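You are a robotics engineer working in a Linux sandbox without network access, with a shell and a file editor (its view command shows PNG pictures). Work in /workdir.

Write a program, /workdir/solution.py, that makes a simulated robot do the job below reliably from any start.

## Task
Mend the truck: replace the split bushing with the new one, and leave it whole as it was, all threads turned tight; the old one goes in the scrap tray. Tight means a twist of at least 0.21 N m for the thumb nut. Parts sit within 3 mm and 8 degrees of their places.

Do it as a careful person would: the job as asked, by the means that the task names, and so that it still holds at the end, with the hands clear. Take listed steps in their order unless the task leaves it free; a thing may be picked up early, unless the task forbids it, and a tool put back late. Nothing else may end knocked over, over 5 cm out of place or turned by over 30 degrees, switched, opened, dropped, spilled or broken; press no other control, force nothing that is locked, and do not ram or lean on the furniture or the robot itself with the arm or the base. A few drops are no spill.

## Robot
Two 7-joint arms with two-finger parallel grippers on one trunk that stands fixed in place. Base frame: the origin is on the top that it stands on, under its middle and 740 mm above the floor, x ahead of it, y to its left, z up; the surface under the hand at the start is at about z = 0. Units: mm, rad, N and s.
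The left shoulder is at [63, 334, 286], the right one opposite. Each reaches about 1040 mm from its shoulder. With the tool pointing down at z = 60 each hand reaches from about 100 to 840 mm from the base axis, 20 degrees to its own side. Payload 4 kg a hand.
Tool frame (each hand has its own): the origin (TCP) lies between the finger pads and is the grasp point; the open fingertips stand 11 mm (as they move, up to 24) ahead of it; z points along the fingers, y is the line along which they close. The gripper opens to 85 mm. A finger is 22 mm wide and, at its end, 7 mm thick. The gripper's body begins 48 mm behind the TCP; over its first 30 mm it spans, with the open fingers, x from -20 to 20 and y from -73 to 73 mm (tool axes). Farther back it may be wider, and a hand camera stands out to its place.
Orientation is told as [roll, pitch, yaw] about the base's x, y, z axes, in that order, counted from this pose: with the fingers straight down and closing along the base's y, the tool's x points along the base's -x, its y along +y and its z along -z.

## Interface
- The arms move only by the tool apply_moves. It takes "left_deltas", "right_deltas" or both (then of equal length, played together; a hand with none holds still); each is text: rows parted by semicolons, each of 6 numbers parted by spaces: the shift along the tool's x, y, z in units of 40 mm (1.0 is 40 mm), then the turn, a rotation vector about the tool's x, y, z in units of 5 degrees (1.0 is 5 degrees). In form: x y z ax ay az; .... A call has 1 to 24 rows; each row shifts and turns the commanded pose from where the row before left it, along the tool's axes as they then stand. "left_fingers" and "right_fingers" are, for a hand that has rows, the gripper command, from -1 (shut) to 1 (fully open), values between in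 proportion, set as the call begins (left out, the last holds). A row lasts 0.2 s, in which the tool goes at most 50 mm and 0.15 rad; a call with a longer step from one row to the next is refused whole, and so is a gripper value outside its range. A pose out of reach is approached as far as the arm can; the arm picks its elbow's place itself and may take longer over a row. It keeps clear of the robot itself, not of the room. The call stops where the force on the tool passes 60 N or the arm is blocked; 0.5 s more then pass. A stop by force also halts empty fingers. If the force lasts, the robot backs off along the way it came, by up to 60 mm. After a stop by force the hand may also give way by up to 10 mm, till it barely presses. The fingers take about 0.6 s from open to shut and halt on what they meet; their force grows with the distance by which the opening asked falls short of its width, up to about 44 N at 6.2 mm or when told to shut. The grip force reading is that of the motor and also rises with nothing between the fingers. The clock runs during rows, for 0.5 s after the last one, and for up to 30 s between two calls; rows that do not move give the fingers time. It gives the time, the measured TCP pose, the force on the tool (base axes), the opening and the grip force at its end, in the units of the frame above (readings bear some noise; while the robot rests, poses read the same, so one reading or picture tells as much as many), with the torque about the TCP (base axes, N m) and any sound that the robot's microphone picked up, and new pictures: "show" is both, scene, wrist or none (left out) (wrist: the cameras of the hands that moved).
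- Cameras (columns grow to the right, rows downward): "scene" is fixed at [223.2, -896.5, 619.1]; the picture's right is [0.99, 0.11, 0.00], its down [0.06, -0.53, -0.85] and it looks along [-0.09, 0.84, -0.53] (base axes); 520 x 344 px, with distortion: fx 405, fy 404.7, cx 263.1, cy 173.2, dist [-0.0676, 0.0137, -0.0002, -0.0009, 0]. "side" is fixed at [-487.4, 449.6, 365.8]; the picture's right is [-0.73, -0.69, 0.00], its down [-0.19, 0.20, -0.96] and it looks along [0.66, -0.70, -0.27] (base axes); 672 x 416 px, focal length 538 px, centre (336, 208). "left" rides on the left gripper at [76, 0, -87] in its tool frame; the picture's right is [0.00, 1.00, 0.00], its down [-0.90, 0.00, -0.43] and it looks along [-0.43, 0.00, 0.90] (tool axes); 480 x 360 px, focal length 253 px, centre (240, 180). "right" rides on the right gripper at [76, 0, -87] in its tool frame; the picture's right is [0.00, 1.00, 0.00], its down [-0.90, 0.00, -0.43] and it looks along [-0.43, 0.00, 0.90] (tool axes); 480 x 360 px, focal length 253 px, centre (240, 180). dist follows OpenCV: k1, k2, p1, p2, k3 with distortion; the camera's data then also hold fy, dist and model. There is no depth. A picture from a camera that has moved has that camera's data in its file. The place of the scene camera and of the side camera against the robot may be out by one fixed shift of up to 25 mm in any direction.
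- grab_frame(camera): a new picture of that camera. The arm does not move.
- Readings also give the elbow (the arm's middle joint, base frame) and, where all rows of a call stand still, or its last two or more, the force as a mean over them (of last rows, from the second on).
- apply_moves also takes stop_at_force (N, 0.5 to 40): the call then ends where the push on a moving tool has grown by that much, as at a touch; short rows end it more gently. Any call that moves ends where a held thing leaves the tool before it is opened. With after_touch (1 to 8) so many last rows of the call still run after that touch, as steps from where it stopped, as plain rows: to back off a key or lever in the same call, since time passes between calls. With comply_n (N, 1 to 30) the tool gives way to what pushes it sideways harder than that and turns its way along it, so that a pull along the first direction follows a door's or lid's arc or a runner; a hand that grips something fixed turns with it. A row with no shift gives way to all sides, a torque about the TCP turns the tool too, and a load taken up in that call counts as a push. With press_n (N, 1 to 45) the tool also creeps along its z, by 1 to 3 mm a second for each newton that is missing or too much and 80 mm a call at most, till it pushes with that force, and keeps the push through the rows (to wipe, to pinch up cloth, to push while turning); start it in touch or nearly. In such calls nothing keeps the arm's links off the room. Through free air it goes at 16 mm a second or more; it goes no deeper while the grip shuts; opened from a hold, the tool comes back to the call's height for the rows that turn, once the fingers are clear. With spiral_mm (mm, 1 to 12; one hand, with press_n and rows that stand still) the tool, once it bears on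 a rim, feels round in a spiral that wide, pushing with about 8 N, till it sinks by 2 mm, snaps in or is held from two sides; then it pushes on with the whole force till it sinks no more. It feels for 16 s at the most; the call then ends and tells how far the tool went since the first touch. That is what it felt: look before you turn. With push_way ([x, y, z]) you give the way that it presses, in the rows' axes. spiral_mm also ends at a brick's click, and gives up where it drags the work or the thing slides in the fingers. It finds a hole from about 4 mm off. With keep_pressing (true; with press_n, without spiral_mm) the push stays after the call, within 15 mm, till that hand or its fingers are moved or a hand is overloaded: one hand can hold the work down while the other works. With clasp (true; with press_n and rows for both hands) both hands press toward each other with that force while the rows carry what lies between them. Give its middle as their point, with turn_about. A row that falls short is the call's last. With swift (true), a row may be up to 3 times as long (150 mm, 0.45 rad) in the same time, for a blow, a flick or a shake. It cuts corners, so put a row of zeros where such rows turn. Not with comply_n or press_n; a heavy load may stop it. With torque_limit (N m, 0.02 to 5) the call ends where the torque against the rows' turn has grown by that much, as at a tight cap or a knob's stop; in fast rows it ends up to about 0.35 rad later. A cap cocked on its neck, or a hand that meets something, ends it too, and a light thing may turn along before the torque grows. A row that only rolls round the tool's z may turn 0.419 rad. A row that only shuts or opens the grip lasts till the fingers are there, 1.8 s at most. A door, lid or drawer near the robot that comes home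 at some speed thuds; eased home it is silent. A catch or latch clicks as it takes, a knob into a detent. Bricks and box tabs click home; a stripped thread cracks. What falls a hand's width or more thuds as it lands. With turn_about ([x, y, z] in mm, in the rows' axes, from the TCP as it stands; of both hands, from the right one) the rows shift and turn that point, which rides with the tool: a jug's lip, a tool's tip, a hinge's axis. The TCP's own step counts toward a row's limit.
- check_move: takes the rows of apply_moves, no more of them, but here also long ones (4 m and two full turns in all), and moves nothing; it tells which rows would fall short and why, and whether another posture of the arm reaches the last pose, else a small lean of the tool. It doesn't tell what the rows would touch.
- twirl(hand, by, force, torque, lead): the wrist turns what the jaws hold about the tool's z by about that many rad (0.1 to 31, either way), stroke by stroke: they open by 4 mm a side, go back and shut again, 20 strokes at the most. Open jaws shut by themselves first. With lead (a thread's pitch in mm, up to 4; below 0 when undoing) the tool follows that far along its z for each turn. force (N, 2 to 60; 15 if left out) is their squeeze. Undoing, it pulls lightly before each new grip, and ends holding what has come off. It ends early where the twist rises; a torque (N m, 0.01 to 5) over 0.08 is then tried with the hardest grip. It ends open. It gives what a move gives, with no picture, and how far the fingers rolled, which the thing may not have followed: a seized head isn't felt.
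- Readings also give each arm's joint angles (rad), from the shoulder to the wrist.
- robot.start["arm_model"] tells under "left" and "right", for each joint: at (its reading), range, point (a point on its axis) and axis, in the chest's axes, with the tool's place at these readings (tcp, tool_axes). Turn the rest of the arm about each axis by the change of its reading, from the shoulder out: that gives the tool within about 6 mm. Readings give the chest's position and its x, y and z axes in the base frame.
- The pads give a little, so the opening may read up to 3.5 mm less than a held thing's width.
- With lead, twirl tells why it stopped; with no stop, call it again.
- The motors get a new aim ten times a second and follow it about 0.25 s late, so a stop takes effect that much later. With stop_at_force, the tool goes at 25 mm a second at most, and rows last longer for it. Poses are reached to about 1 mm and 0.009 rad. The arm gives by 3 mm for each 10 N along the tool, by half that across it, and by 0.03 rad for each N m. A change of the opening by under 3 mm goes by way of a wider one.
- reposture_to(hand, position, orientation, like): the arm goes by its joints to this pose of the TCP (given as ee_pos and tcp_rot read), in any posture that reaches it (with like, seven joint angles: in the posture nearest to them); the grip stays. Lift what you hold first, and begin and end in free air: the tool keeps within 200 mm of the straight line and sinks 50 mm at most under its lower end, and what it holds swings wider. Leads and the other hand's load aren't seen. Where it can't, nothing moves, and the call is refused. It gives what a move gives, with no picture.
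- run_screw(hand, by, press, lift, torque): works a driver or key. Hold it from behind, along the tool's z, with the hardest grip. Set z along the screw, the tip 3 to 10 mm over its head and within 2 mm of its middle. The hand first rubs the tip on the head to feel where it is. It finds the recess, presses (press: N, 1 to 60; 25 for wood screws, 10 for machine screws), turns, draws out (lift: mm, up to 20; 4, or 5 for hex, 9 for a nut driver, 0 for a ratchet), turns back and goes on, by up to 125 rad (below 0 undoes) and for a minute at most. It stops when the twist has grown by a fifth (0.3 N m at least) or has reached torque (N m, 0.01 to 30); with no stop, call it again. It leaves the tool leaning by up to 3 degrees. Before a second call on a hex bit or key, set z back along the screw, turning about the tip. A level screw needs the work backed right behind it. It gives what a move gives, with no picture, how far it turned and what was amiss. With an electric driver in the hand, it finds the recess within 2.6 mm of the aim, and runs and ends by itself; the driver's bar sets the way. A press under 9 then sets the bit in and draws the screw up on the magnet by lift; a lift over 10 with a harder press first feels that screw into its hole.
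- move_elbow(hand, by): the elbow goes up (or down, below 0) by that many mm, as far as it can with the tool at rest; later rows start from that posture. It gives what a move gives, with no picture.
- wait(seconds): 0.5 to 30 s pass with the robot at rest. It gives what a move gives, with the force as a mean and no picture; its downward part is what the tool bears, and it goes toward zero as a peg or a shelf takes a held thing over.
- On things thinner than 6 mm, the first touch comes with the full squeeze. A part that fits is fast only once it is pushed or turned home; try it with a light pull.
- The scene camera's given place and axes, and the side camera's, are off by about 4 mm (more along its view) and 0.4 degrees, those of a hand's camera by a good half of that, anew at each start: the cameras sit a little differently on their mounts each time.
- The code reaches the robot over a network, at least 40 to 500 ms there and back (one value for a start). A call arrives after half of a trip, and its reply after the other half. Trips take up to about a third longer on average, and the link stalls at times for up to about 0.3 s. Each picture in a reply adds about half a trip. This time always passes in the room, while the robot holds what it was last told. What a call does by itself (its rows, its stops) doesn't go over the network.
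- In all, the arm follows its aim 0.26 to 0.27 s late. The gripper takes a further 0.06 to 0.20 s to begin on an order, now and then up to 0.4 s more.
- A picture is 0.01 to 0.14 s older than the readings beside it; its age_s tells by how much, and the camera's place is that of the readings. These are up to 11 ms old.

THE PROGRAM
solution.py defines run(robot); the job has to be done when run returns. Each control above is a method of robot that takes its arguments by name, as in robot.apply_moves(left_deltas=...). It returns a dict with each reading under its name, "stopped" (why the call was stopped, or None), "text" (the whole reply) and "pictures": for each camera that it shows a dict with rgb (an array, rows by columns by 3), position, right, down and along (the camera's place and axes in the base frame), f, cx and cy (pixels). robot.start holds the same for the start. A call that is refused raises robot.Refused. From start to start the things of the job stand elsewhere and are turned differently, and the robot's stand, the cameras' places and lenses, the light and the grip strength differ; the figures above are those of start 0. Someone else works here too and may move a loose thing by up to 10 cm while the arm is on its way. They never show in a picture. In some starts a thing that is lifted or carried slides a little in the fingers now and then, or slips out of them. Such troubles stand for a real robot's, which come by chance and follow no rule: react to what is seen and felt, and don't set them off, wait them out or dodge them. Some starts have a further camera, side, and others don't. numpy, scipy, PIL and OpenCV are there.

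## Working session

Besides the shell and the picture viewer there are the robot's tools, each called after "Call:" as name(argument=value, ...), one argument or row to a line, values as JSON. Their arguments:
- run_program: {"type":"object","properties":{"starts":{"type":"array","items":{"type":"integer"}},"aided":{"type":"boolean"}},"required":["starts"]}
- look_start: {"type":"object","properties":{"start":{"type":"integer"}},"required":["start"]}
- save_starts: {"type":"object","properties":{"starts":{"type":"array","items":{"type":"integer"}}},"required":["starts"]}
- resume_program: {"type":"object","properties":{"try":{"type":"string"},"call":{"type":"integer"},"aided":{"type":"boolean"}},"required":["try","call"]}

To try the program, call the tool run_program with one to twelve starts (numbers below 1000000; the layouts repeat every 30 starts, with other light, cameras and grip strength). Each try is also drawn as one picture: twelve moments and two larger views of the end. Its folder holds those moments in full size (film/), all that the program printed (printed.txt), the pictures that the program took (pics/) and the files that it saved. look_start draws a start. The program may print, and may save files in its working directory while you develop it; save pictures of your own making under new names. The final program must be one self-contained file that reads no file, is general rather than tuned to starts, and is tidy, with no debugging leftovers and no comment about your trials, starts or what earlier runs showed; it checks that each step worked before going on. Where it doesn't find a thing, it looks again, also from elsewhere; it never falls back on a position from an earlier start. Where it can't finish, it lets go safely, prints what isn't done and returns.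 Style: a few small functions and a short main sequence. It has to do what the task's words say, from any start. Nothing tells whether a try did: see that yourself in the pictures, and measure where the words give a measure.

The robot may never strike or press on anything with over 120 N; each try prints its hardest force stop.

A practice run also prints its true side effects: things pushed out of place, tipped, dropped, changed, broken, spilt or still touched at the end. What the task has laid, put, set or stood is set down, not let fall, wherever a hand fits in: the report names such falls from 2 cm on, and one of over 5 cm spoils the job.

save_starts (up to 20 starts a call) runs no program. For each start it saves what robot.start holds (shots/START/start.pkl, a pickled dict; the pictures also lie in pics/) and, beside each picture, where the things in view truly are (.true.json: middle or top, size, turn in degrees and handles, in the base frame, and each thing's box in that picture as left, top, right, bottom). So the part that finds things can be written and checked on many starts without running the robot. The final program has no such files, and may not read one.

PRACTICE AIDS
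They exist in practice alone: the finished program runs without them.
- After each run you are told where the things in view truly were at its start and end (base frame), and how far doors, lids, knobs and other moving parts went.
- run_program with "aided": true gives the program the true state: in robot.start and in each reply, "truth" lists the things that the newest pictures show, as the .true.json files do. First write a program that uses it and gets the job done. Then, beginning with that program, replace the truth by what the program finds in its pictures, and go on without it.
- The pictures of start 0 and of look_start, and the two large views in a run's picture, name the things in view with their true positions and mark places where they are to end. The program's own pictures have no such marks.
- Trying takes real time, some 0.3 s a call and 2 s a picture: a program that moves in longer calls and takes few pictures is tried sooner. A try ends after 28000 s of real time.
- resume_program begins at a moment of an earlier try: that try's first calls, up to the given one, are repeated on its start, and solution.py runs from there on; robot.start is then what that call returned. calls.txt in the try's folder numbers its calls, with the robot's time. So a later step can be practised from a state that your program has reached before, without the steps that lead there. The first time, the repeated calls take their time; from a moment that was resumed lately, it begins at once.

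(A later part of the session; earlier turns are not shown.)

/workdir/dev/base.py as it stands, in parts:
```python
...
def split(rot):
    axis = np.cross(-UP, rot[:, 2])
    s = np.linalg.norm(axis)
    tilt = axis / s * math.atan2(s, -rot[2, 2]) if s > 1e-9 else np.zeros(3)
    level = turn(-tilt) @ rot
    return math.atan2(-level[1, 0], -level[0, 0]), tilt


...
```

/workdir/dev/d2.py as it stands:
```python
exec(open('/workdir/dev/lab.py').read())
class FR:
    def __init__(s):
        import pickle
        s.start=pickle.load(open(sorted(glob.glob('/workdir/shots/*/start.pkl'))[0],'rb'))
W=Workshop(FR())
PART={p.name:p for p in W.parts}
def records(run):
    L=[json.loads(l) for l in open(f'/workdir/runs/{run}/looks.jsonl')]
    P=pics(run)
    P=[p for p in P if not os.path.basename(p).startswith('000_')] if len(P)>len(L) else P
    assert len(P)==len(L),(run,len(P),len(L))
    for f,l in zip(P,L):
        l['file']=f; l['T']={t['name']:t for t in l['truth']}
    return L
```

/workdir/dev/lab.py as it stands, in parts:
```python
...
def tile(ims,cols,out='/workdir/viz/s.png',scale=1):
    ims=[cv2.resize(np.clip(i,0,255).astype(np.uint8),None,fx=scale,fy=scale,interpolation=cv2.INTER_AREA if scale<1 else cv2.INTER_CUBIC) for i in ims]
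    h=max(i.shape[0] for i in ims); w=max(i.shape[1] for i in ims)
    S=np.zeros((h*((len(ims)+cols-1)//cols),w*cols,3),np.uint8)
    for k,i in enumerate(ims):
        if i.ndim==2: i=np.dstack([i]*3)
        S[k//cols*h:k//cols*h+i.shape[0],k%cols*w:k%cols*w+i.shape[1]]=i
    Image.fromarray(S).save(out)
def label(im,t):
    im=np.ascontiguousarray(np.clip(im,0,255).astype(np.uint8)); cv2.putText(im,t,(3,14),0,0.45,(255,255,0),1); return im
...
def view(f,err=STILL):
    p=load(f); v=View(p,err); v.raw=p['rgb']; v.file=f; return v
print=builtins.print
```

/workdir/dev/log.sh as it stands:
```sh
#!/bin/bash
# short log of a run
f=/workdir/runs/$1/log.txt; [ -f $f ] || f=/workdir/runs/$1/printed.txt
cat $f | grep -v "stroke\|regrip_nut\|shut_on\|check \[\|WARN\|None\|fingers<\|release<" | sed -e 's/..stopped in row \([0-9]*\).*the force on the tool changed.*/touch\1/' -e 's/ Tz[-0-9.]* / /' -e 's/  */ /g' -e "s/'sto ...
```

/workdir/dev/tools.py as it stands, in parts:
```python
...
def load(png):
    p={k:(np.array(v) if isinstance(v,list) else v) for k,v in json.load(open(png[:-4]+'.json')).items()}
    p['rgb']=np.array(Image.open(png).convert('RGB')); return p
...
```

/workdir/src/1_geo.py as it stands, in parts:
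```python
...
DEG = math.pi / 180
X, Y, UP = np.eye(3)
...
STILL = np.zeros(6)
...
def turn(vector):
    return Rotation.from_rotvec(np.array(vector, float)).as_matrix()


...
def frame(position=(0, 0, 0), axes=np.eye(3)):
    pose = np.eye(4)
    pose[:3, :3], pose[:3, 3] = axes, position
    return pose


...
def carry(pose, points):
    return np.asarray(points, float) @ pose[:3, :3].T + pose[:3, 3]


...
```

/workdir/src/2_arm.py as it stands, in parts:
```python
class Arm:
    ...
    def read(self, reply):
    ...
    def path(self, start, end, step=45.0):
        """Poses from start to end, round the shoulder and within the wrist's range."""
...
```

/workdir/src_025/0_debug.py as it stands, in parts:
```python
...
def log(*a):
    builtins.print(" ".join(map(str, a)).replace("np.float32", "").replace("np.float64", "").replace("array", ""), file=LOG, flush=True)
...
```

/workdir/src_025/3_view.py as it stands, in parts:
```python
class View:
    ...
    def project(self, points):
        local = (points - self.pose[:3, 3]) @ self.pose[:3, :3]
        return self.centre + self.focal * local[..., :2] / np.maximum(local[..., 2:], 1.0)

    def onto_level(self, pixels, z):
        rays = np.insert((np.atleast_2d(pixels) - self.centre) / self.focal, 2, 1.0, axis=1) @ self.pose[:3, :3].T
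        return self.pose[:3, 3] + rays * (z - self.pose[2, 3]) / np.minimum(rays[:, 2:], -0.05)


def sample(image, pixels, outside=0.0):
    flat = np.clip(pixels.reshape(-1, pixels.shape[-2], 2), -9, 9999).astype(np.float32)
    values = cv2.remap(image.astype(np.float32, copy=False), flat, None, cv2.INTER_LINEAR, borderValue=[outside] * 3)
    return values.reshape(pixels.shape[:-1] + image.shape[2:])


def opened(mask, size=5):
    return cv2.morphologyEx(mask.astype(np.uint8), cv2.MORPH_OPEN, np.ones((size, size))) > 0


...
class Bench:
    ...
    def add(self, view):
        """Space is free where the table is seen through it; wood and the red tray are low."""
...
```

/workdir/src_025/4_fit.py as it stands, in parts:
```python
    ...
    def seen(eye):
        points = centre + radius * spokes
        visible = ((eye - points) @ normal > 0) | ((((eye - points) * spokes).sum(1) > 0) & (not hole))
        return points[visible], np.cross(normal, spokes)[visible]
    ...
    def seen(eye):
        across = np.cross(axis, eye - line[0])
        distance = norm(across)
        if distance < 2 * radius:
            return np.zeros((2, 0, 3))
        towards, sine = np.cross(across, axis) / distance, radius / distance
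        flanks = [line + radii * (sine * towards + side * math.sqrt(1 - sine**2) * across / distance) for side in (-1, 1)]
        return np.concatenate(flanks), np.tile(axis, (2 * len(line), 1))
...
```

Call:
run_program(
  starts=[85,86,87,88,89,90,91,92,93,94,110,111],
  aided=true,
)

```text
start 85: the program ran to its end; ended at 674 s after 415 calls; force stops 0; side effects: none; picture: runs/026_start85/film.png
truly, at the start (base frame, mm): new bushing middle [435.0, -553.0, 8.0], turned -26.0 degrees; wheel hanger middle [328.0, -379.0, 67.0], turned -45.0 degrees; cone bushing middle [311.0, -396.0, 67.0], turned -45.0 degrees; thick washer middle [311.0, -396.0, 76.0], turned -45.0 degrees; thumb nut middle [311.0, -396.0, 87.0], turned -45.0 degrees; split bushing middle [311.0, -396.0, 48.0], turned -45.0 degrees; truck scrap top [64.0, -177.0, 4.0], turned -45.0 degrees; leaflet middle [510.0, -138.0, 133.0], turned -54.0 degrees; sun stick middle [297.0, 71.0, 9.0], turned -134.0 degrees; peg board middle [573.0, -629.0, 11.0], turned -45.0 degrees
truly, at the end (base frame, mm): new bushing middle [311.0, -396.0, 47.0], turned -43.0 degrees; wheel hanger middle [329.0, -378.0, 67.0], turned -45.0 degrees; cone bushing middle [311.0, -396.0, 67.0], turned -14.0 degrees; thick washer middle [311.0, -396.0, 76.0], turned -28.0 degrees; thumb nut middle [311.0, -396.0, 87.0], turned -114.0 degrees; split bushing middle [62.0, -177.0, 12.0], turned 56.0 degrees; truck scrap top [63.0, -177.0, 4.0], turned -45.0 degrees; leaflet middle [510.0, -138.0, 133.0], turned -54.0 degrees; sun stick middle [297.0, 71.0, 9.0], turned -134.0 degrees; scrap tray middle [63.0, -177.0, 14.0], turned -45.0 degrees; peg board middle [573.0, -629.0,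 11.0], turned -45.0 degrees

start 86: the program ran to its end; ended at 738 s after 406 calls; force stops 0; side effects: none; picture: runs/026_start86/film.png
truly, at the start (base frame, mm): new bushing middle [490.0, -725.0, 8.0], turned -26.0 degrees; wheel hanger middle [328.0, -379.0, 67.0], turned -45.0 degrees; cone bushing middle [311.0, -396.0, 67.0], turned -45.0 degrees; thick washer middle [311.0, -396.0, 76.0], turned -45.0 degrees; thumb nut middle [311.0, -396.0, 87.0], turned -45.0 degrees; split bushing middle [311.0, -396.0, 48.0], turned -45.0 degrees; truck scrap top [64.0, -177.0, 4.0], turned -45.0 degrees; leaflet middle [529.0, -225.0, 133.0], turned -61.0 degrees; sun stick middle [297.0, 71.0, 9.0], turned -134.0 degrees; peg board middle [573.0, -629.0, 11.0], turned -45.0 degrees
truly, at the end (base frame, mm): new bushing middle [311.0, -396.0, 47.0], turned -26.0 degrees; wheel hanger middle [329.0, -378.0, 67.0], turned -46.0 degrees; cone bushing middle [311.0, -396.0, 67.0], turned -29.0 degrees; thick washer middle [311.0, -396.0, 76.0], turned 29.0 degrees; thumb nut middle [311.0, -396.0, 87.0], turned -97.0 degrees; split bushing middle [69.0, -169.0, 12.0], turned 26.0 degrees; truck scrap top [64.0, -177.0, 4.0], turned -45.0 degrees; leaflet middle [529.0, -225.0, 133.0], turned -61.0 degrees; sun stick middle [297.0, 71.0, 9.0], turned -134.0 degrees; scrap tray middle [64.0, -177.0, 14.0], turned -45.0 degrees; peg board middle [573.0, -629.0, 11.0], turned -45.0 degrees

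start 87: the program ran to its end; ended at 870 s after 416 calls; force stops 0; side effects: none; picture: runs/026_start87/film.png
truly, at the start (base frame, mm): new bushing middle [460.0, -322.0, 8.0], turned -157.0 degrees; wheel hanger middle [293.0, -344.0, 67.0], turned -45.0 degrees; cone bushing middle [276.0, -361.0, 67.0], turned -45.0 degrees; thick washer middle [276.0, -361.0, 76.0], turned -45.0 degrees; thumb nut middle [276.0, -361.0, 87.0], turned -45.0 degrees; split bushing middle [276.0, -361.0, 48.0], turned -45.0 degrees; truck scrap top [28.0, -141.0, 4.0], turned -45.0 degrees; leaflet middle [489.0, -108.0, 133.0], turned -40.0 degrees; peg board middle [537.0, -594.0, 11.0], turned -45.0 degrees
truly, at the end (base frame, mm): new bushing middle [276.0, -361.0, 47.0], turned 68.0 degrees; wheel hanger middle [293.0, -343.0, 67.0], turned -46.0 degrees; cone bushing middle [276.0, -361.0, 67.0], turned 78.0 degrees; thick washer middle [275.0, -361.0, 76.0], turned -121.0 degrees; thumb nut middle [276.0, -361.0, 87.0], turned 89.0 degrees; split bushing middle [29.0, -140.0, 12.0], turned 90.0 degrees; truck scrap top [28.0, -142.0, 4.0], turned -45.0 degrees; leaflet middle [489.0, -108.0, 133.0], turned -40.0 degrees; sun stick middle [262.0, 106.0, 9.0], turned -134.0 degrees; scrap tray middle [28.0, -142.0, 14.0], turned -45.0 degrees; peg board middle [537.0, -594.0, 11.0], turned -45.0 degrees

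start 88: the program ran to its end; ended at 647 s after 397 calls; force stops 0; side effects: none; picture: runs/026_start88/film.png
truly, at the start (base frame, mm): new bushing middle [26.0, -144.0, 8.0], turned 157.0 degrees; wheel hanger middle [164.0, -150.0, 67.0], turned -90.0 degrees; cone bushing middle [140.0, -150.0, 67.0], turned -90.0 degrees; thick washer middle [140.0, -150.0, 76.0], turned -90.0 degrees; thumb nut middle [140.0, -150.0, 87.0], turned -90.0 degrees; split bushing middle [140.0, -150.0, 48.0], turned -90.0 degrees; truck scrap top [120.0, 180.0, 4.0], turned -90.0 degrees; leaflet middle [500.0, -224.0, 133.0], turned -103.0 degrees; sun stick middle [460.0, 190.0, 9.0], turned -179.0 degrees
truly, at the end (base frame, mm): new bushing middle [140.0, -150.0, 47.0], turned 156.0 degrees; wheel hanger middle [165.0, -150.0, 67.0], turned -90.0 degrees; cone bushing middle [140.0, -150.0, 67.0], turned 149.0 degrees; thick washer middle [140.0, -150.0, 76.0], turned -88.0 degrees; thumb nut middle [140.0, -150.0, 87.0], turned 96.0 degrees; split bushing middle [121.0, 183.0, 12.0], turned 39.0 degrees; truck scrap top [120.0, 180.0, 4.0], turned -90.0 degrees; leaflet middle [500.0, -224.0, 133.0], turned -103.0 degrees; scrap tray middle [120.0, 180.0, 14.0], turned -90.0 degrees; peg board middle [160.0, -500.0, 11.0], turned -90.0 degrees

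start 89: the program ran to its end; ended at 786 s after 398 calls; force stops 0; side effects: none; picture: runs/026_start89/film.png
truly, at the start (base frame, mm): new bushing middle [365.0, -525.0, 8.0], turned -67.0 degrees; wheel hanger middle [293.0, -344.0, 67.0], turned -45.0 degrees; cone bushing middle [276.0, -361.0, 67.0], turned -45.0 degrees; thick washer middle [276.0, -361.0, 76.0], turned -45.0 degrees; thumb nut middle [276.0, -361.0, 87.0], turned -45.0 degrees; split bushing middle [276.0, -361.0, 48.0], turned -45.0 degrees; truck scrap top [28.0, -141.0, 4.0], turned -45.0 degrees; leaflet middle [383.0, -123.0, 133.0], turned -47.0 degrees; peg board middle [537.0, -594.0, 11.0], turned -45.0 degrees; sun stick middle [262.0, 106.0, 9.0], turned -134.0 degrees
truly, at the end (base frame, mm): new bushing middle [276.0, -361.0, 47.0], turned -172.0 degrees; wheel hanger middle [293.0, -343.0, 67.0], turned -46.0 degrees; cone bushing middle [275.0, -361.0, 67.0], turned -46.0 degrees; thick washer middle [275.0, -361.0, 76.0], turned -30.0 degrees; thumb nut middle [276.0, -361.0, 87.0], turned -108.0 degrees; split bushing middle [32.0, -139.0, 12.0], turned -50.0 degrees; truck scrap top [28.0, -141.0, 4.0], turned -45.0 degrees; leaflet middle [383.0, -123.0, 133.0], turned -47.0 degrees; sun stick middle [262.0, 106.0, 9.0], turned -134.0 degrees; scrap tray middle [28.0, -141.0, 14.0], turned -45.0 degrees; peg board middle [537.0, -594.0, 11.0], turned -45.0 degrees

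start 90: the program ran to its end; ended at 910 s after 509 calls; force stops 0; side effects: none; picture: runs/026_start90/film.png
truly, at the start (base frame, mm): new bushing middle [31.0, -220.0, 8.0], turned 78.0 degrees; wheel hanger middle [164.0, -150.0, 67.0], turned -90.0 degrees; cone bushing middle [140.0, -150.0, 67.0], turned -90.0 degrees; thick washer middle [140.0, -150.0, 76.0], turned -90.0 degrees; thumb nut middle [140.0, -150.0, 87.0], turned -90.0 degrees; truck scrap top [120.0, 180.0, 4.0], turned -90.0 degrees; leaflet middle [478.0, -199.0, 133.0], turned -73.0 degrees; sun stick middle [460.0, 190.0, 9.0], turned -179.0 degrees; peg board middle [160.0, -500.0, 11.0], turned -90.0 degrees
truly, at the end (base frame, mm): new bushing middle [140.0, -150.0, 47.0], turned 79.0 degrees; wheel hanger middle [165.0, -150.0, 67.0], turned -90.0 degrees; cone bushing middle [140.0, -150.0, 67.0], turned -107.0 degrees; thick washer middle [140.0, -150.0, 76.0], turned -148.0 degrees; thumb nut middle [140.0, -150.0, 87.0], turned 129.0 degrees; split bushing middle [118.0, 172.0, 12.0], turned 7.0 degrees; truck scrap top [120.0, 181.0, 4.0], turned -90.0 degrees; leaflet middle [478.0, -199.0, 133.0], turned -73.0 degrees; scrap tray middle [120.0, 181.0, 14.0], turned -90.0 degrees; peg board middle [160.0, -500.0, 11.0], turned -90.0 degrees
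Trying again: the fingers have missed the cone bushing.
Trying again: something beside the cone bushing is in the fingers' way.
Trying again: something beside the cone bushing is in the fingers' way.
Trying again: something beside the cone bushing is in the fingers' way.
Trying again: something beside the cone bushing is in the fingers' way.
Trying again: something beside the cone bushing is in the fingers' way.

start 91: the program ran to its end; ended at 734 s after 384 calls; force stops 0; side effects: none; picture: runs/026_start91/film.png
truly, at the start (base frame, mm): wheel hanger middle [164.0, -150.0, 67.0], turned -90.0 degrees; cone bushing middle [140.0, -150.0, 67.0], turned -90.0 degrees; thick washer middle [140.0, -150.0, 76.0], turned -90.0 degrees; thumb nut middle [140.0, -150.0, 87.0], turned -90.0 degrees; split bushing middle [140.0, -150.0, 48.0], turned -90.0 degrees; truck scrap top [120.0, 180.0, 4.0], turned -90.0 degrees; leaflet middle [462.0, -243.0, 133.0], turned -86.0 degrees; sun stick middle [460.0, 190.0, 9.0], turned -179.0 degrees; peg board middle [160.0, -500.0, 11.0], turned -90.0 degrees
truly, at the end (base frame, mm): new bushing middle [140.0, -150.0, 47.0], turned -94.0 degrees; wheel hanger middle [165.0, -150.0, 67.0], turned -91.0 degrees; cone bushing middle [140.0, -150.0, 67.0], turned 121.0 degrees; thick washer middle [139.0, -150.0, 76.0], turned -146.0 degrees; thumb nut middle [140.0, -150.0, 87.0], turned 144.0 degrees; split bushing middle [120.0, 182.0, 12.0], turned 39.0 degrees; truck scrap top [120.0, 180.0, 4.0], turned -90.0 degrees; leaflet middle [462.0, -243.0, 133.0], turned -86.0 degrees; scrap tray middle [120.0, 180.0, 14.0], turned -90.0 degrees; peg board middle [160.0, -500.0, 11.0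], turned -90.0 degrees

start 92: the program ran to its end; ended at 742 s after 401 calls; force stops 0; side effects: none; picture: runs/026_start92/film.png
truly, at the start (base frame, mm): new bushing middle [290.0, -262.0, 8.0], turned 157.0 degrees; wheel hanger middle [164.0, -150.0, 67.0], turned -90.0 degrees; cone bushing middle [140.0, -150.0, 67.0], turned -90.0 degrees; thick washer middle [140.0, -150.0, 76.0], turned -90.0 degrees; thumb nut middle [140.0, -150.0, 87.0], turned -90.0 degrees; split bushing middle [140.0, -150.0, 48.0], turned -90.0 degrees; truck scrap top [120.0, 180.0, 4.0], turned -90.0 degrees; leaflet middle [475.0, -262.0, 133.0], turned -74.0 degrees; peg board middle [160.0, -500.0, 11.0], turned -90.0 degrees
truly, at the end (base frame, mm): new bushing middle [140.0, -150.0, 47.0], turned -143.0 degrees; wheel hanger middle [165.0, -150.0, 67.0], turned -91.0 degrees; cone bushing middle [139.0, -150.0, 67.0], turned 60.0 degrees; thick washer middle [139.0, -150.0, 76.0], turned -138.0 degrees; thumb nut middle [140.0, -150.0, 87.0], turned 144.0 degrees; split bushing middle [123.0, 184.0, 12.0], turned 78.0 degrees; truck scrap top [120.0, 180.0, 4.0], turned -90.0 degrees; leaflet middle [475.0, -262.0, 133.0], turned -74.0 degrees; scrap tray middle [120.0, 180.0, 14.0], turned -90.0 degrees; peg board middle [160.0, -500.0, 11.0], turned -90.0 degrees

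start 93: the program ran to its end; ended at 1349 s after 902 calls; force stops 0; side effects: truck hanger on the floor; picture: runs/026_start93/film.png
truly, at the start (base frame, mm): new bushing middle [422.0, -604.0, 18.0], turned 107.0 degrees; wheel hanger middle [293.0, -344.0, 67.0], turned -45.0 degrees; cone bushing middle [276.0, -361.0, 67.0], turned -45.0 degrees; thick washer middle [276.0, -361.0, 76.0], turned -45.0 degrees; thumb nut middle [276.0, -361.0, 87.0], turned -45.0 degrees; split bushing middle [276.0, -361.0, 48.0], turned -45.0 degrees; truck scrap top [28.0, -141.0, 4.0], turned -45.0 degrees; leaflet middle [453.0, -138.0, 133.0], turned -59.0 degrees; peg board middle [407.0, -597.0, 11.0], turned -44.0 degrees; sun stick middle [262.0, 106.0, 9.0], turned -134.0 degrees
truly, at the end (base frame, mm): new bushing middle [276.0, -360.0, 48.0], turned 33.0 degrees; wheel hanger middle [-57.0, -546.0, -714.0], turned -134.0 degrees; cone bushing middle [240.0, -142.0, 6.0], turned 32.0 degrees; thick washer middle [321.0, -501.0, 3.0], turned 35.0 degrees; thumb nut middle [540.0, -520.0, 8.0], turned -155.0 degrees; split bushing middle [28.0, -139.0, 12.0], turned 90.0 degrees; truck scrap top [28.0, -142.0, 4.0], turned -45.0 degrees; peg board middle [407.0, -597.0, 11.0], turned -44.0 degrees; sun stick middle [262.0, 106.0, 9.0], turned -134.0 degrees; scrap tray middle [28.0, -142.0, 14.0], turned -45.0 degrees
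Trying again: the thumb nut does not come to rest where it should.
Stopped: the wheel hanger is nowhere to be seen. Not done: mount the new bushing and the other parts, and tighten the nut; check the finished truck.

start 94: the program ran to its end; ended at 923 s after 549 calls; force stops 0; side effects: none; picture: runs/026_start94/film.png
truly, at the start (base frame, mm): new bushing middle [507.0, -648.0, 18.0], turned 177.0 degrees; wheel hanger middle [293.0, -344.0, 67.0], turned -45.0 degrees; cone bushing middle [276.0, -361.0, 67.0], turned -45.0 degrees; thick washer middle [276.0, -361.0, 76.0], turned -45.0 degrees; thumb nut middle [276.0, -361.0, 87.0], turned -45.0 degrees; split bushing middle [276.0, -361.0, 48.0], turned -45.0 degrees; truck scrap top [28.0, -141.0, 4.0], turned -45.0 degrees; leaflet middle [411.0, -156.0, 133.0], turned -51.0 degrees; peg board middle [506.0, -682.0, 11.0], turned -80.0 degrees; sun stick middle [262.0, 106.0, 9.0], turned -134.0 degrees
truly, at the end (base frame, mm): new bushing middle [275.0, -361.0, 47.0], turned -95.0 degrees; wheel hanger middle [293.0, -343.0, 67.0], turned -46.0 degrees; cone bushing middle [276.0, -361.0, 67.0], turned -46.0 degrees; thick washer middle [275.0, -361.0, 76.0], turned 163.0 degrees; thumb nut middle [276.0, -361.0, 87.0], turned 73.0 degrees; split bushing middle [33.0, -138.0, 12.0], turned 92.0 degrees; truck scrap top [28.0, -141.0, 4.0], turned -45.0 degrees; leaflet middle [411.0, -156.0, 133.0], turned -51.0 degrees; sun stick middle [262.0, 106.0, 9.0], turned -134.0 degrees; scrap tray middle [28.0, -141.0, 14.0], turned -45.0 degrees
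Trying again: the new bushing has slipped out of the fingers.
Trying again: the new bushing does not go down the kingpin.

start 110: the program ran to its end; ended at 674 s after 377 calls; force stops 0; side effects: none; picture: runs/026_start110/film.png
truly, at the start (base frame, mm): new bushing middle [263.0, -175.0, 8.0], turned -157.0 degrees; wheel hanger middle [164.0, -150.0, 67.0], turned -90.0 degrees; cone bushing middle [140.0, -150.0, 67.0], turned -90.0 degrees; thick washer middle [140.0, -150.0, 76.0], turned -90.0 degrees; thumb nut middle [140.0, -150.0, 87.0], turned -90.0 degrees; truck scrap top [120.0, 180.0, 4.0], turned -90.0 degrees; leaflet middle [445.0, -265.0, 133.0], turned -90.0 degrees; sun stick middle [460.0, 190.0, 9.0], turned -179.0 degrees; peg board middle [160.0, -500.0, 11.0], turned -90.0 degrees
truly, at the end (base frame, mm): wheel hanger middle [165.0, -150.0, 67.0], turned -90.0 degrees; cone bushing middle [140.0, -150.0, 67.0], turned -119.0 degrees; thick washer middle [140.0, -150.0, 76.0], turned -74.0 degrees; thumb nut middle [140.0, -150.0, 87.0], turned 145.0 degrees; split bushing middle [118.0, 182.0, 12.0], turned 39.0 degrees; truck scrap top [120.0, 180.0, 4.0], turned -90.0 degrees; leaflet middle [445.0, -265.0, 133.0], turned -90.0 degrees; scrap tray middle [120.0, 180.0, 14.0], turned -90.0 degrees; peg board middle [160.0, -500.0, 11.0], turned -90.0 degrees

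start 111: the program ran to its end; ended at 643 s after 385 calls; force stops 0; side effects: none; picture: runs/026_start111/film.png
truly, at the start (base frame, mm): new bushing middle [190.0, -355.0, 8.0], turned 15.0 degrees; wheel hanger middle [164.0, -150.0, 67.0], turned -90.0 degrees; cone bushing middle [140.0, -150.0, 67.0], turned -90.0 degrees; thick washer middle [140.0, -150.0, 76.0], turned -90.0 degrees; thumb nut middle [140.0, -150.0, 87.0], turned -90.0 degrees; split bushing middle [140.0, -150.0, 48.0], turned -90.0 degrees; truck scrap top [120.0, 180.0, 4.0], turned -90.0 degrees; leaflet middle [466.0, -223.0, 133.0], turned -78.0 degrees; peg board middle [160.0, -500.0, 11.0], turned -90.0 degrees
truly, at the end (base frame, mm): new bushing middle [140.0, -150.0, 47.0], turned -1.0 degrees; wheel hanger middle [165.0, -150.0, 67.0], turned -91.0 degrees; cone bushing middle [140.0, -150.0, 67.0], turned -61.0 degrees; thick washer middle [140.0, -150.0, 76.0], turned -74.0 degrees; thumb nut middle [140.0, -150.0, 87.0], turned 144.0 degrees; split bushing middle [120.0, 185.0, 12.0], turned 59.0 degrees; truck scrap top [120.0, 180.0, 4.0], turned -90.0 degrees; leaflet middle [466.0, -223.0, 133.0], turned -78.0 degrees; scrap tray middle [120.0, 180.0, 14.0], turned -90.0 degrees; peg board middle [160.0, -500.0, 11.0], turned -90.0 degrees
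```

```bash
cd /workdir; grep -n "^==\|^!!" runs/026_start93/log.txt | cut -c1-150; bash dev/log.sh 026_start93 | awk '/== take off wheel hanger/{f=1} f{print; n++} n>42{exit}' | cut -c1-230
```

```text
1:== find the truck, the new bushing and the scrap tray
46:== take off the nut, the washer, the cone bushing and the hanger
47:== take off thumb nut
112:!! Trying again: the thumb nut does not come to rest where it should.
126:== take off thick washer
152:== take off cone bushing
176:== take off wheel hanger
219:== put the split bushing in the scrap tray
259:== mount the new bushing and the other parts, and tighten the nut
260:== put on new bushing
294:== put on wheel hanger
1002:!! Stopped: the wheel hanger is nowhere to be seen. Not done: mount the new bushing and the other parts, and tighten the nut; check the finished 
== take off wheel hanger
 chosen, cost 40, clash 0 0 top 243 legs 3 way -0
 280.0 travel<hover_over r 5 [ 237.1 -139.3 242.2] e[-1.2 0.6 -1.2] y-60.0 t5.0 F[ 0.4 -0.4 -0.1] w41.9 
 285.5 travel<hover_over r 24 [ 315.6 -259.9 242. ] e[ 0.7 -0.7 -0. ] y102.5 t9.8 F[ 0.5 -0.4 0.9] w41.9 
 287.8 travel<hover_over r 8 [ 327.7 -309.1 242.2] e[ 0.5 0.3 -1.1] y45.1 t12.4 F[ 0.5 -0.2 0.7] w41.9 
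 289.4 travel<hover_over r 4 [ 325.6 -308.9 122.4] e[-1.4 0.3 -1. ] y45.1 t12.6 F[-0.2 -0.3 -0.8] w41.9 
 look new[422, -604, 18]y107t0 hanger[293, -343, 66]y-44t3 cone[240, -142, 6]y32t0 washer[321, -501, 3]y35t0 nut[540, -520, 8]y-155t0 split[276, -361, 48]y-45t2
 find wheel hanger in 1: [0.79, 0.79, 0.66] [ 276.6 -360. 55.2] [ 0.1 2.6 45.5]
 292.2 pick<take r 3 [ 324.5 -310.6 95.8] e[0. 0.7 0.7] y45.6 t15.2 F[-0.6 0.1 0.1] w36.2 
 294.9 pick<take r 10 [ 317.4 -318.4 62.7] e[-0.8 -0.8 0.4] y45.6 t15.2 F[-1.2 -0.2 0.1] w36.2 
 299.2 slide<pick r 12 [ 318.4 -317.6 113.8] e[ 0.3 0.5 -0.2] y45.5 t15.2 F[-0.9 0. -4.6] w23.7 H[34.1 0.3 5.9]t2 
 chosen, cost 250, clash 0 0 top 114 legs 1 way -23
 chosen, cost 65, clash 0 0 top 144 legs 3 way 0
 301.9 travel<park r 2 [ 317.6 -316.6 143. ] e[-0.6 1.3 -0.9] y45.5 t15.2 F[ 0.1 0.7 -4. ] w23.7 H[34.2 0.4 6.2]t2 
 305.4 travel<park r 14 [ 159.8 -526.8 144.4] e[0.3 1.4 0.5] y149.5 t11.5 F[ 0.2 0.3 -3.5] w23.7 H[34.3 -0.4 5.7]t24 
 309.9 travel<park r 0 [ 159.6 -528. 143.7] e[-0. -0.2 -0.4] y150.1 t11.7 F[-0.2 0.6 -4.5] w23.7 H[33.6 0.2 6. ]t25 
 311.2 travel<park r 3 [ 159.5 -529.3 77. ] e[-0. -1.1 0.2] y150.1 t11.5 F[-0.2 0. -4.4] w23.7 H[35. 0.3 6.1]t24 
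 312.3 set_down<park r 2 [ 159. -528.9 68. ] e[-0.5 -0.7 -0.5] y150.1 t11.5 F[-0.5 0.4 -4.8] w23.7 H[34.2 -0. 6.3]t24 
 314.8 slide<set_down r 11 [ 158.6 -527.3 41. ] e[-0.6 1. 10.6] y150.1 t11.5 F[-0.5 0.2 -4.4] w23.7 H[34.4 -0.6 6.3]t24 touch9
 315.9 slide<set_down r 4 [ 159. -527.3 40.5] e[ 0.6 -0.1 10.1] y150.1 t11.5 F[ 0.3 0.3 -4.5] w23.7 H[33.9 -0.4 5.8]t24 touch2
 look new[422, -604, 18]y107t0 hanger[178, -552, 23]y62t34 cone[240, -142, 6]y32t0 washer[321, -501, 3]y35t0 nut[540, -520, 8]y-155t0 split[276, -361, 48]y-45t0
 find wheel hanger in 1: [0.37, 0.29, 0.29, 0.26, 0.25] [ 179.3 -499.6 9. ] [ 0.1 -19.2 -177.2]
 320.5 travel<orbit r 3 [ 170.3 -531.9 172.5] e[1.3 1.6 2.5] y150.1 t11.4 F[-0.5 0.1 -0.5] w36.4 ['heard: thud, thud']
 324.0 travel<orbit r 14 [ 202. -553.3 170.1] e[ 0.6 -1.6 0.1] y-102.6 t0.2 F[-0.2 0.1 -1.1] w36.4 
 look new[422, -604, 18]y107t0 hanger[-57, -546, -714]y-134t135 cone[240, -142, 6]y32t0 washer[321, -501, 3]y35t0 nut[540, -520, 8]y-155t0 split[276, -361, 48]y-45t0
 327.7 travel<orbit r 12 [ 201.3 -552.6 169.4] e[-0.1 -0.9 -0.6] y167.3 t0.3 F[-0.4 0.4 0.2] w36.4 
 look new[422, -604, 18]y107t0 hanger[-57, -546, -714]y-134t135 cone[240, -142, 6]y32t0 washer[321, -501, 3]y35t0 nut[540, -520, 8]y-155t0 split[276, -361, 48]y-45t0
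 331.4 travel<orbit r 12 [ 201.6 -552.8 170.1] e[ 0.2 -1.1 0.1] y77.4 t0.2 F[-0.1 0. -0.9] w36.4 
 look new[422, -604, 18]y107t0 hanger[-57, -546, -714]y-134t135 cone[240, -142, 6]y32t0 washer[321, -501, 3]y35t0 nut[540, -520, 8]y-155t0 split[276, -361, 48]y-45t0
 335.0 travel<orbit r 12 [ 201.8 -553. 170.5] e[ 0.4 -1.3 0.5] y-12.7 t0.2 F[ 0.4 -0.8 -0.6] w36.4 
 look new[422, -604, 18]y107t0 hanger[-57, -546, -714]y-134t135 cone[240, -142, 6]y32t0 washer[321, -501, 3]y35t0 nut[540, -520, 8]y-155t0 split[276, -361, 48]y-45t0
 find wheel hanger in 4: [0.19, 0.15, 0.12, 0.1] [ 201.2 -556.2 8.2] [ -0.2 -24.8 149.7]
== put the split bushing in the scrap tray
 chosen, cost 10, clash 0 0 top 170 legs 3 way 0
 338.2 travel<hover_over r 8 [ 278. -358.1 169.6] e[ 0.5 0.5 -0.6] y45.1 t5.0 F[-0.3 0.2 0.5] w36.4 
 339.4 travel<hover_over r 2 [ 277.6 -357.5 125.9] e[ 0.1 1.1 -0.1] y44.9 t4.9 F[-0.6 0.2 0.1] w36.4 
 341.8 pick<take r 3 [ 277.7 -358.9 100.4] e[ 0.2 -0.3 0.4] y44.9 t4.9 F[-0.8 -0.6 -0.4] w42.2 
 344.5 pick<take r 10 [ 277.3 -359.1 65.9] e[-0.2 -0.5 -0.1] y45.0 t4.9 F[-0.1 -0.9 -0.2] w42.2 
 349.6 slide<pick r 15 [ 277.7 -359.7 131.9] e[ 0.3 -1. -0.6] y45.0 t4.9 F[ 0. -0.3 -0.2] w24.7 H[ 0.6 0.2 18. ]t0 
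 chosen, cost 46, clash 0 0 top 162 legs 3 way 0
 351.1 leave_pin<scrap r 3 [ 258.5 -441. 132.7] e[-1.2 -0.7 0.3] y45.0 t4.9 F[ 0.4 0.6 -0.6] w24.7 H[ 0.2 0.4 18.8]t0 
 chosen, cost 85, clash 0 106 top 282 legs 3 way 0
 354.7 travel<approach r 5 [ 258.7 -438.7 282.7] e[-0.7 1.8 0.2] y44.9 t4.9 F[-0.4 0. 0.1] w24.7 H[ 0.5 0.2 18.8]t0 
```

View /workdir/runs/026_start93/film.png

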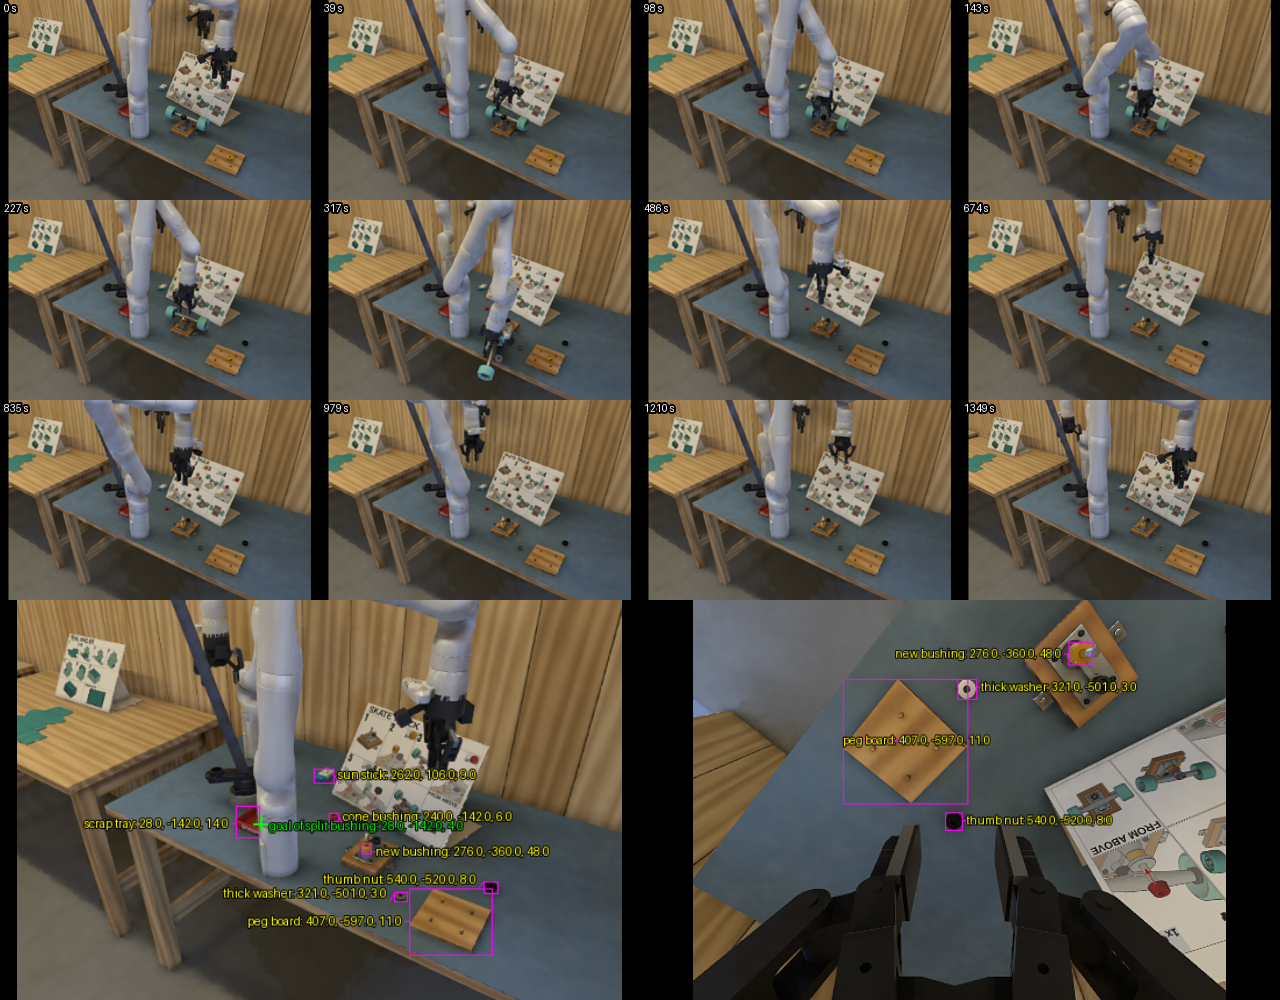

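```bash
cd /workdir && ls runs/026_start93 | head; cat > dev/t18.py <<'E'
exec(open('/workdir/dev/d2.py').read())
run=sys.argv[1]
L=records(run)
V=[view(l['file'],STILL) for l in L[:8]]
ims=[]
for l,v in zip(L[:8],V):
    im=np.array(Image.open(l['file']).convert('RGB')).astype(float)
    o=im.copy(); o[v.table]=0.6*o[v.table]+[0,100,0]
    ims.append(o)
ims.append(np.array(Image.open(f'/workdir/runs/{run}/bench.png').convert('RGB'))[:,540:][::1,::1][:360,:480])
tile(ims,3,scale=0.8)
E
python3 dev/t18.py 026_start93; bash dev/log.sh 026_start93 | sed -n 85,112p | cut -c1-200 | head -0
```

```text
bench.png
calls.txt
film
film.png
log.txt
looks.jsonl
pics
printed.txt
solution.py
```

View /workdir/viz/s.png

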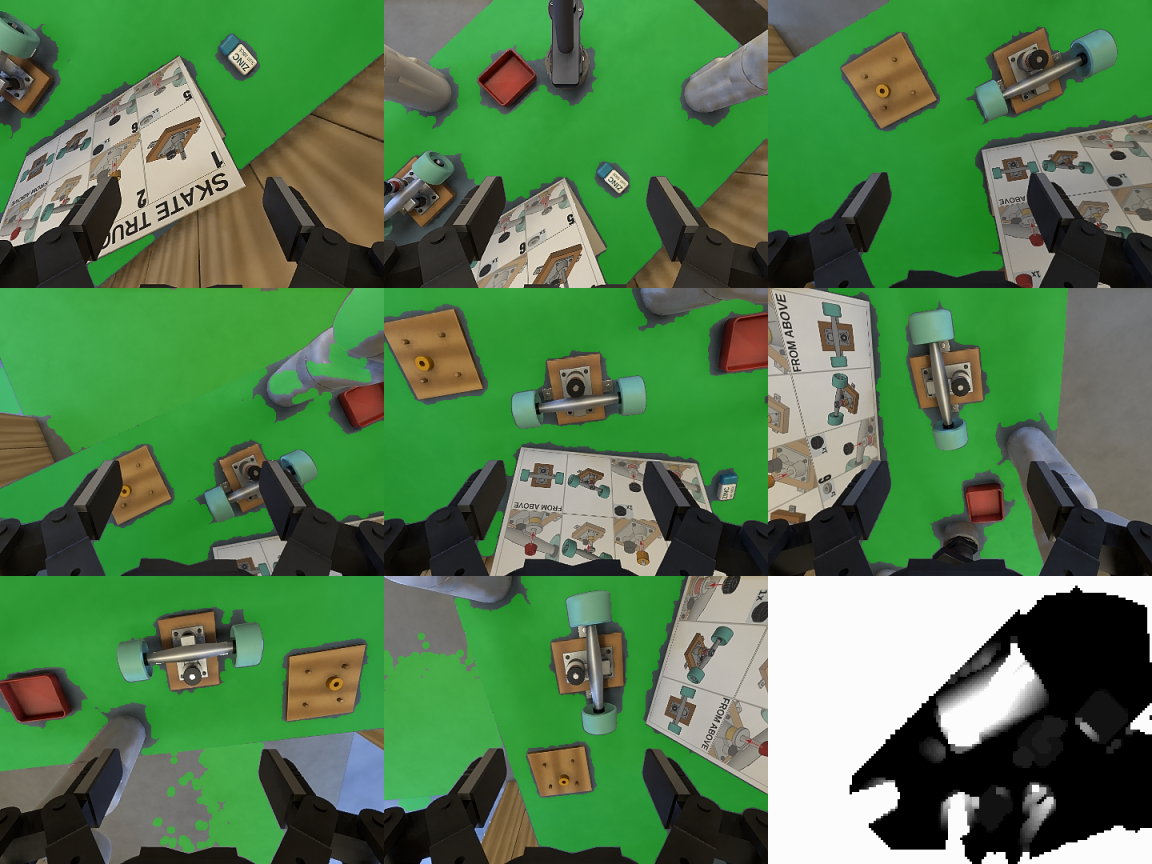

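```bash
cd /workdir && cat > dev/t19.py <<'E'
exec(open('/workdir/dev/d2.py').read())
import pickle
out=[]; seen=set()
for d in sorted(glob.glob('/workdir/runs/0[12]*_start*'))[::-1]:
    run=os.path.basename(d); st=int(run.split('start')[1])
    if st in seen or not os.path.exists(d+'/looks.jsonl'): continue
    try: L=records(run)
    except Exception as e: continue
    if len(L)<8: continue
    nut=[l['T']['thumb nut'] for l in L[:8] if 'thumb nut' in l['T']]
    if not nut: continue
    seen.add(st)
    c=np.array(nut[0]['centre']); yaw=(nut[0]['yaw']+90)*DEG
    out.append((run,c,yaw,[l['file'] for l in L[:8]],[l['side'] for l in L[:8]]))
pickle.dump(out,open('/workdir/dev/surveys.pkl','wb')); print(len(out),sorted(seen))
E
python3 dev/t19.py; sed -n 20,40p dev/lab.py; cat dev/tools.py | head -20
cat > dev/t20.py <<'E'
exec(open('/workdir/dev/d2.py').read())
import pickle
S=pickle.load(open('/workdir/dev/surveys.pkl','rb'))
ims=[]
for run,c,yaw,files,sides in [s for s in S if s[0].split('start')[1] in ('93','85','90','72','74','83')]:
    T=frame((c[0],c[1],0),turn(UP*yaw))
    g=np.dstack(np.mgrid[700:-500:-4,1000:-900:-4]).astype(float); P=carry(T,np.insert(g,2,0,axis=2))
    acc=[]
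    for f in files[:]:
        v=view(f,STILL); px=v.project(P); im=sample(v.tone**2,px,outside=np.nan); im[px[...,1]>205]=np.nan; acc.append(im)
    m=np.nan_to_num(np.nanmedian(acc,axis=0))*1.5
    m=label(m,run)
    for u in (-200,0,524): m[int((700-u)/4),::6]=255
    for v_ in (-500,0,500): m[::6,int((1000-v_)/4)]=255
    ims.append(m)
tile(ims,3,scale=0.9)
E
python3 dev/t20.py 2>&1 | grep -v Warn
```

```text
45 [33, 34, 36, 37, 39, 42, 44, 49, 58, 60, 61, 62, 63, 64, 65, 66, 67, 68, 69, 70, 71, 72, 73, 74, 75, 76, 77, 78, 79, 80, 81, 83, 84, 85, 86, 87, 88, 89, 90, 91, 92, 93, 94, 110, 111]
    pts,px,n=outline(view,shape,pose)
    if box is None:
        lo=np.maximum(px.min(0)-pad,0).astype(int); hi=np.minimum(px.max(0)+pad,[480,360]).astype(int)
    else: lo,hi=np.array(box[:2]),np.array(box[2:])
    im=cv2.resize(view.raw[lo[1]:hi[1],lo[0]:hi[0]].astype(np.float32)*gain,None,fx=s,fy=s,interpolation=cv2.INTER_CUBIC)
    im=np.ascontiguousarray(np.clip(im,0,255).astype(np.uint8))
    for p in px:
        q=(p-lo+0.5)*s-0.5
        cv2.circle(im,(int(round(q[0])),int(round(q[1]))),1,(255,0,255),-1)
    return im
def view(f,err=STILL):
    p=load(f); v=View(p,err); v.raw=p['rgb']; v.file=f; return v
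print=builtins.print
import json, math, glob, numpy as np, cv2
from PIL import Image
np.set_printoptions(suppress=True, precision=2, linewidth=200)
def load(png):
    p={k:(np.array(v) if isinstance(v,list) else v) for k,v in json.load(open(png[:-4]+'.json')).items()}
    p['rgb']=np.array(Image.open(png).convert('RGB')); return p
def proj(p,X):
    d=np.asarray(X,float)-p['position']; z=d@p['along']
    return np.stack([p['cx']+p['f']*(d@p['right'])/z, p['cy']+p['f']*(d@p['down'])/z],-1)
def back(p,uv,z):
    uv=np.asarray(uv,float)
    r=p['along']+((uv[...,:1]-p['cx'])*p['right']+(uv[...,1:]-p['cy'])*p['down'])/p['f']
    return p['position']+r*((z-p['position'][2])/r[...,2:])
def ortho(p,K,U,z,ur=(-70,100),vr=(-120,120),s=5,grid=10):
    """top view at height z in truck axes; u to the right, v up"""
    u=np.array([math.cos(U),math.sin(U),0]); v=np.array([-u[1],u[0],0])
    a,b=np.meshgrid(np.arange(ur[0],ur[1],1/s),np.arange(vr[1],vr[0],-1/s))
    X=np.array([K[0],K[1],z])+a[...,None]*u+b[...,None]*v
    m=(proj(p,X)-0.5).astype(np.float32)
    im=cv2.remap(p['rgb'],m[...,0],m[...,1],cv2.INTER_CUBIC)
  m=np.nan_to_num(np.nanmedian(acc,axis=0))*1.5
```

View /workdir/viz/s.png

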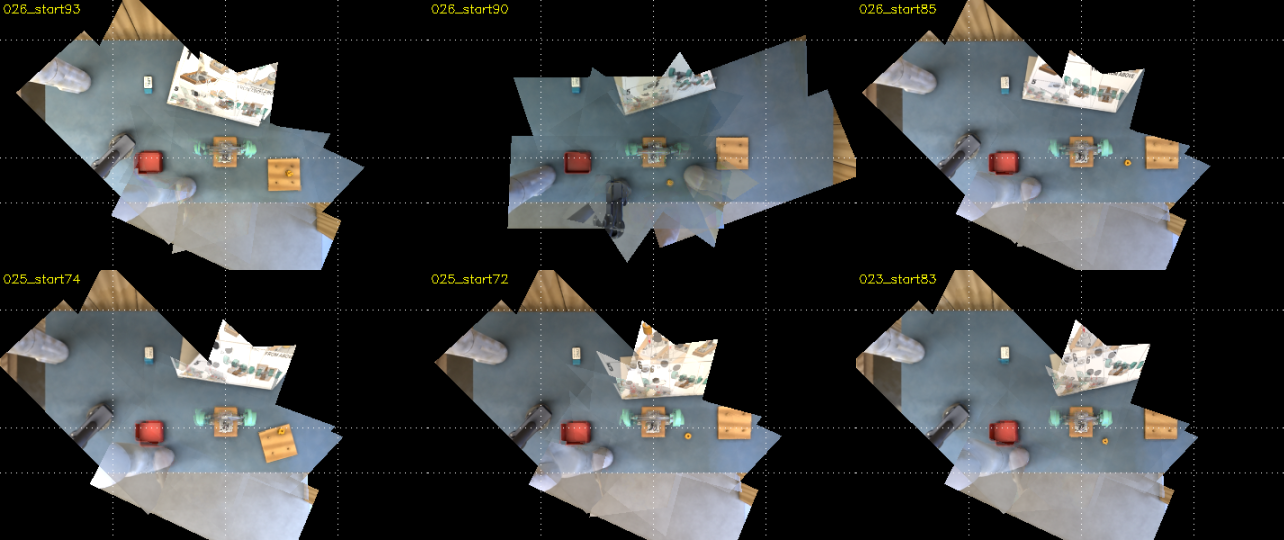

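```bash
cd /workdir && cat > dev/t21.py <<'E'
exec(open('/workdir/dev/d2.py').read())
import pickle
S=pickle.load(open('/workdir/dev/surveys.pkl','rb'))
def labelled(f,T):
    v=view(f,STILL); px=np.dstack(np.meshgrid(np.arange(480),np.arange(360))).reshape(-1,2)
    P=carry(inv(T),v.onto_level(px,0)).reshape(360,480,3)
    return v,P
if __name__=='__main__':
  for run,c,yaw,files,sides in S:
    T=frame((c[0],c[1],0),turn(UP*yaw)); rows=[]
    for k,f in enumerate(files):
        v,P=labelled(f,T)
        floor=(P[...,0]<-215)
        rows.append((v.table&floor).sum()/max(v.table.sum(),1))
    if max(rows)>0.02: print(run,np.round(rows,2))
E
python3 dev/t21.py; cat > dev/t22.py <<'E'
exec(open('/workdir/dev/t21.py').read().split("if __name__")[0])
for run,c,yaw,files,sides in [s for s in S if s[0].split('start')[1] in sys.argv[1:]]:
    T=frame((c[0],c[1],0),turn(UP*yaw))
    for k,f in enumerate(files):
        v,P=labelled(f,T); rgb=v.tone**2
        logs = np.log(cv2.GaussianBlur(rgb, (0, 0), 1.2) + 4)
        channels = logs @ np.array([(-1.35, 1.7, -0.35), (-0.5, 1, -0.5), (0, 1, 0)]).T
        labels, count = ndimage.label(opened(norm(np.gradient(logs, axis=(0, 1)), axis=(0, 3)) < 0.03))
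        s=''
        for i in range(1,count+1):
            m=labels==i
            if m.sum()>4000:
                l=np.median(logs[m],axis=0)
                s+=f" | {m.sum()//1000}k fl{(P[m][:,0]<-205).mean():.1f} t{np.median(channels[m][:,0]):.2f} g-r{l[1]-l[0]:.2f} b-g{l[2]-l[1]:.2f} L{l[1]:.1f}"
        print(run[4:],k,s[:260])
E
python3 dev/t22.py 93
```

```text
026_start93 [0.   0.   0.   0.52 0.   0.   0.14 0.27]
025_start74 [0.   0.   0.   0.   0.   0.   0.01 0.05]
023_start84 [0.   0.   0.   0.49 0.   0.   0.   0.  ]
023_start83 [0.   0.   0.   0.   0.   0.   0.   0.05]
020_start39 [0.   0.   0.   0.   0.   0.   0.06 0.  ]
019_start34 [0.   0.   0.   0.   0.07 0.   0.   0.01]
019_start33 [0.   0.   0.   0.   0.02 0.   0.   0.  ]
start93 0  | 54k fl0.0 t0.15 g-r0.11 b-g0.02 L4.5 | 4k fl0.0 t-0.15 g-r-0.22 b-g-0.45 L4.6 | 4k fl0.0 t-0.15 g-r-0.22 b-g-0.43 L4.7 | 4k fl0.0 t-0.16 g-r-0.23 b-g-0.43 L4.7
start93 1  | 6k fl1.0 t-0.01 g-r-0.01 b-g0.00 L4.9 | 74k fl0.0 t0.15 g-r0.11 b-g0.02 L4.6
start93 2  | 5k fl0.9 t0.02 g-r0.02 b-g0.04 L4.7 | 84k fl0.0 t0.17 g-r0.14 b-g0.04 L4.4
start93 3  | 98k fl0.6 t0.06 g-r-0.01 b-g-0.04 L4.7 | 5k fl0.4 t0.02 g-r0.05 b-g0.15 L4.8
start93 4  | 75k fl0.0 t0.17 g-r0.12 b-g0.01 L4.5
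start93 5  | 47k fl0.0 t0.16 g-r0.12 b-g-0.00 L4.5 | 29k fl1.0 t-0.01 g-r-0.02 b-g-0.04 L4.8
start93 6  | 90k fl0.3 t0.15 g-r0.12 b-g0.04 L4.6 | 4k fl1.0 t0.07 g-r0.09 b-g0.13 L4.9
start93 7  | 80k fl0.3 t0.16 g-r0.13 b-g0.07 L4.6
```

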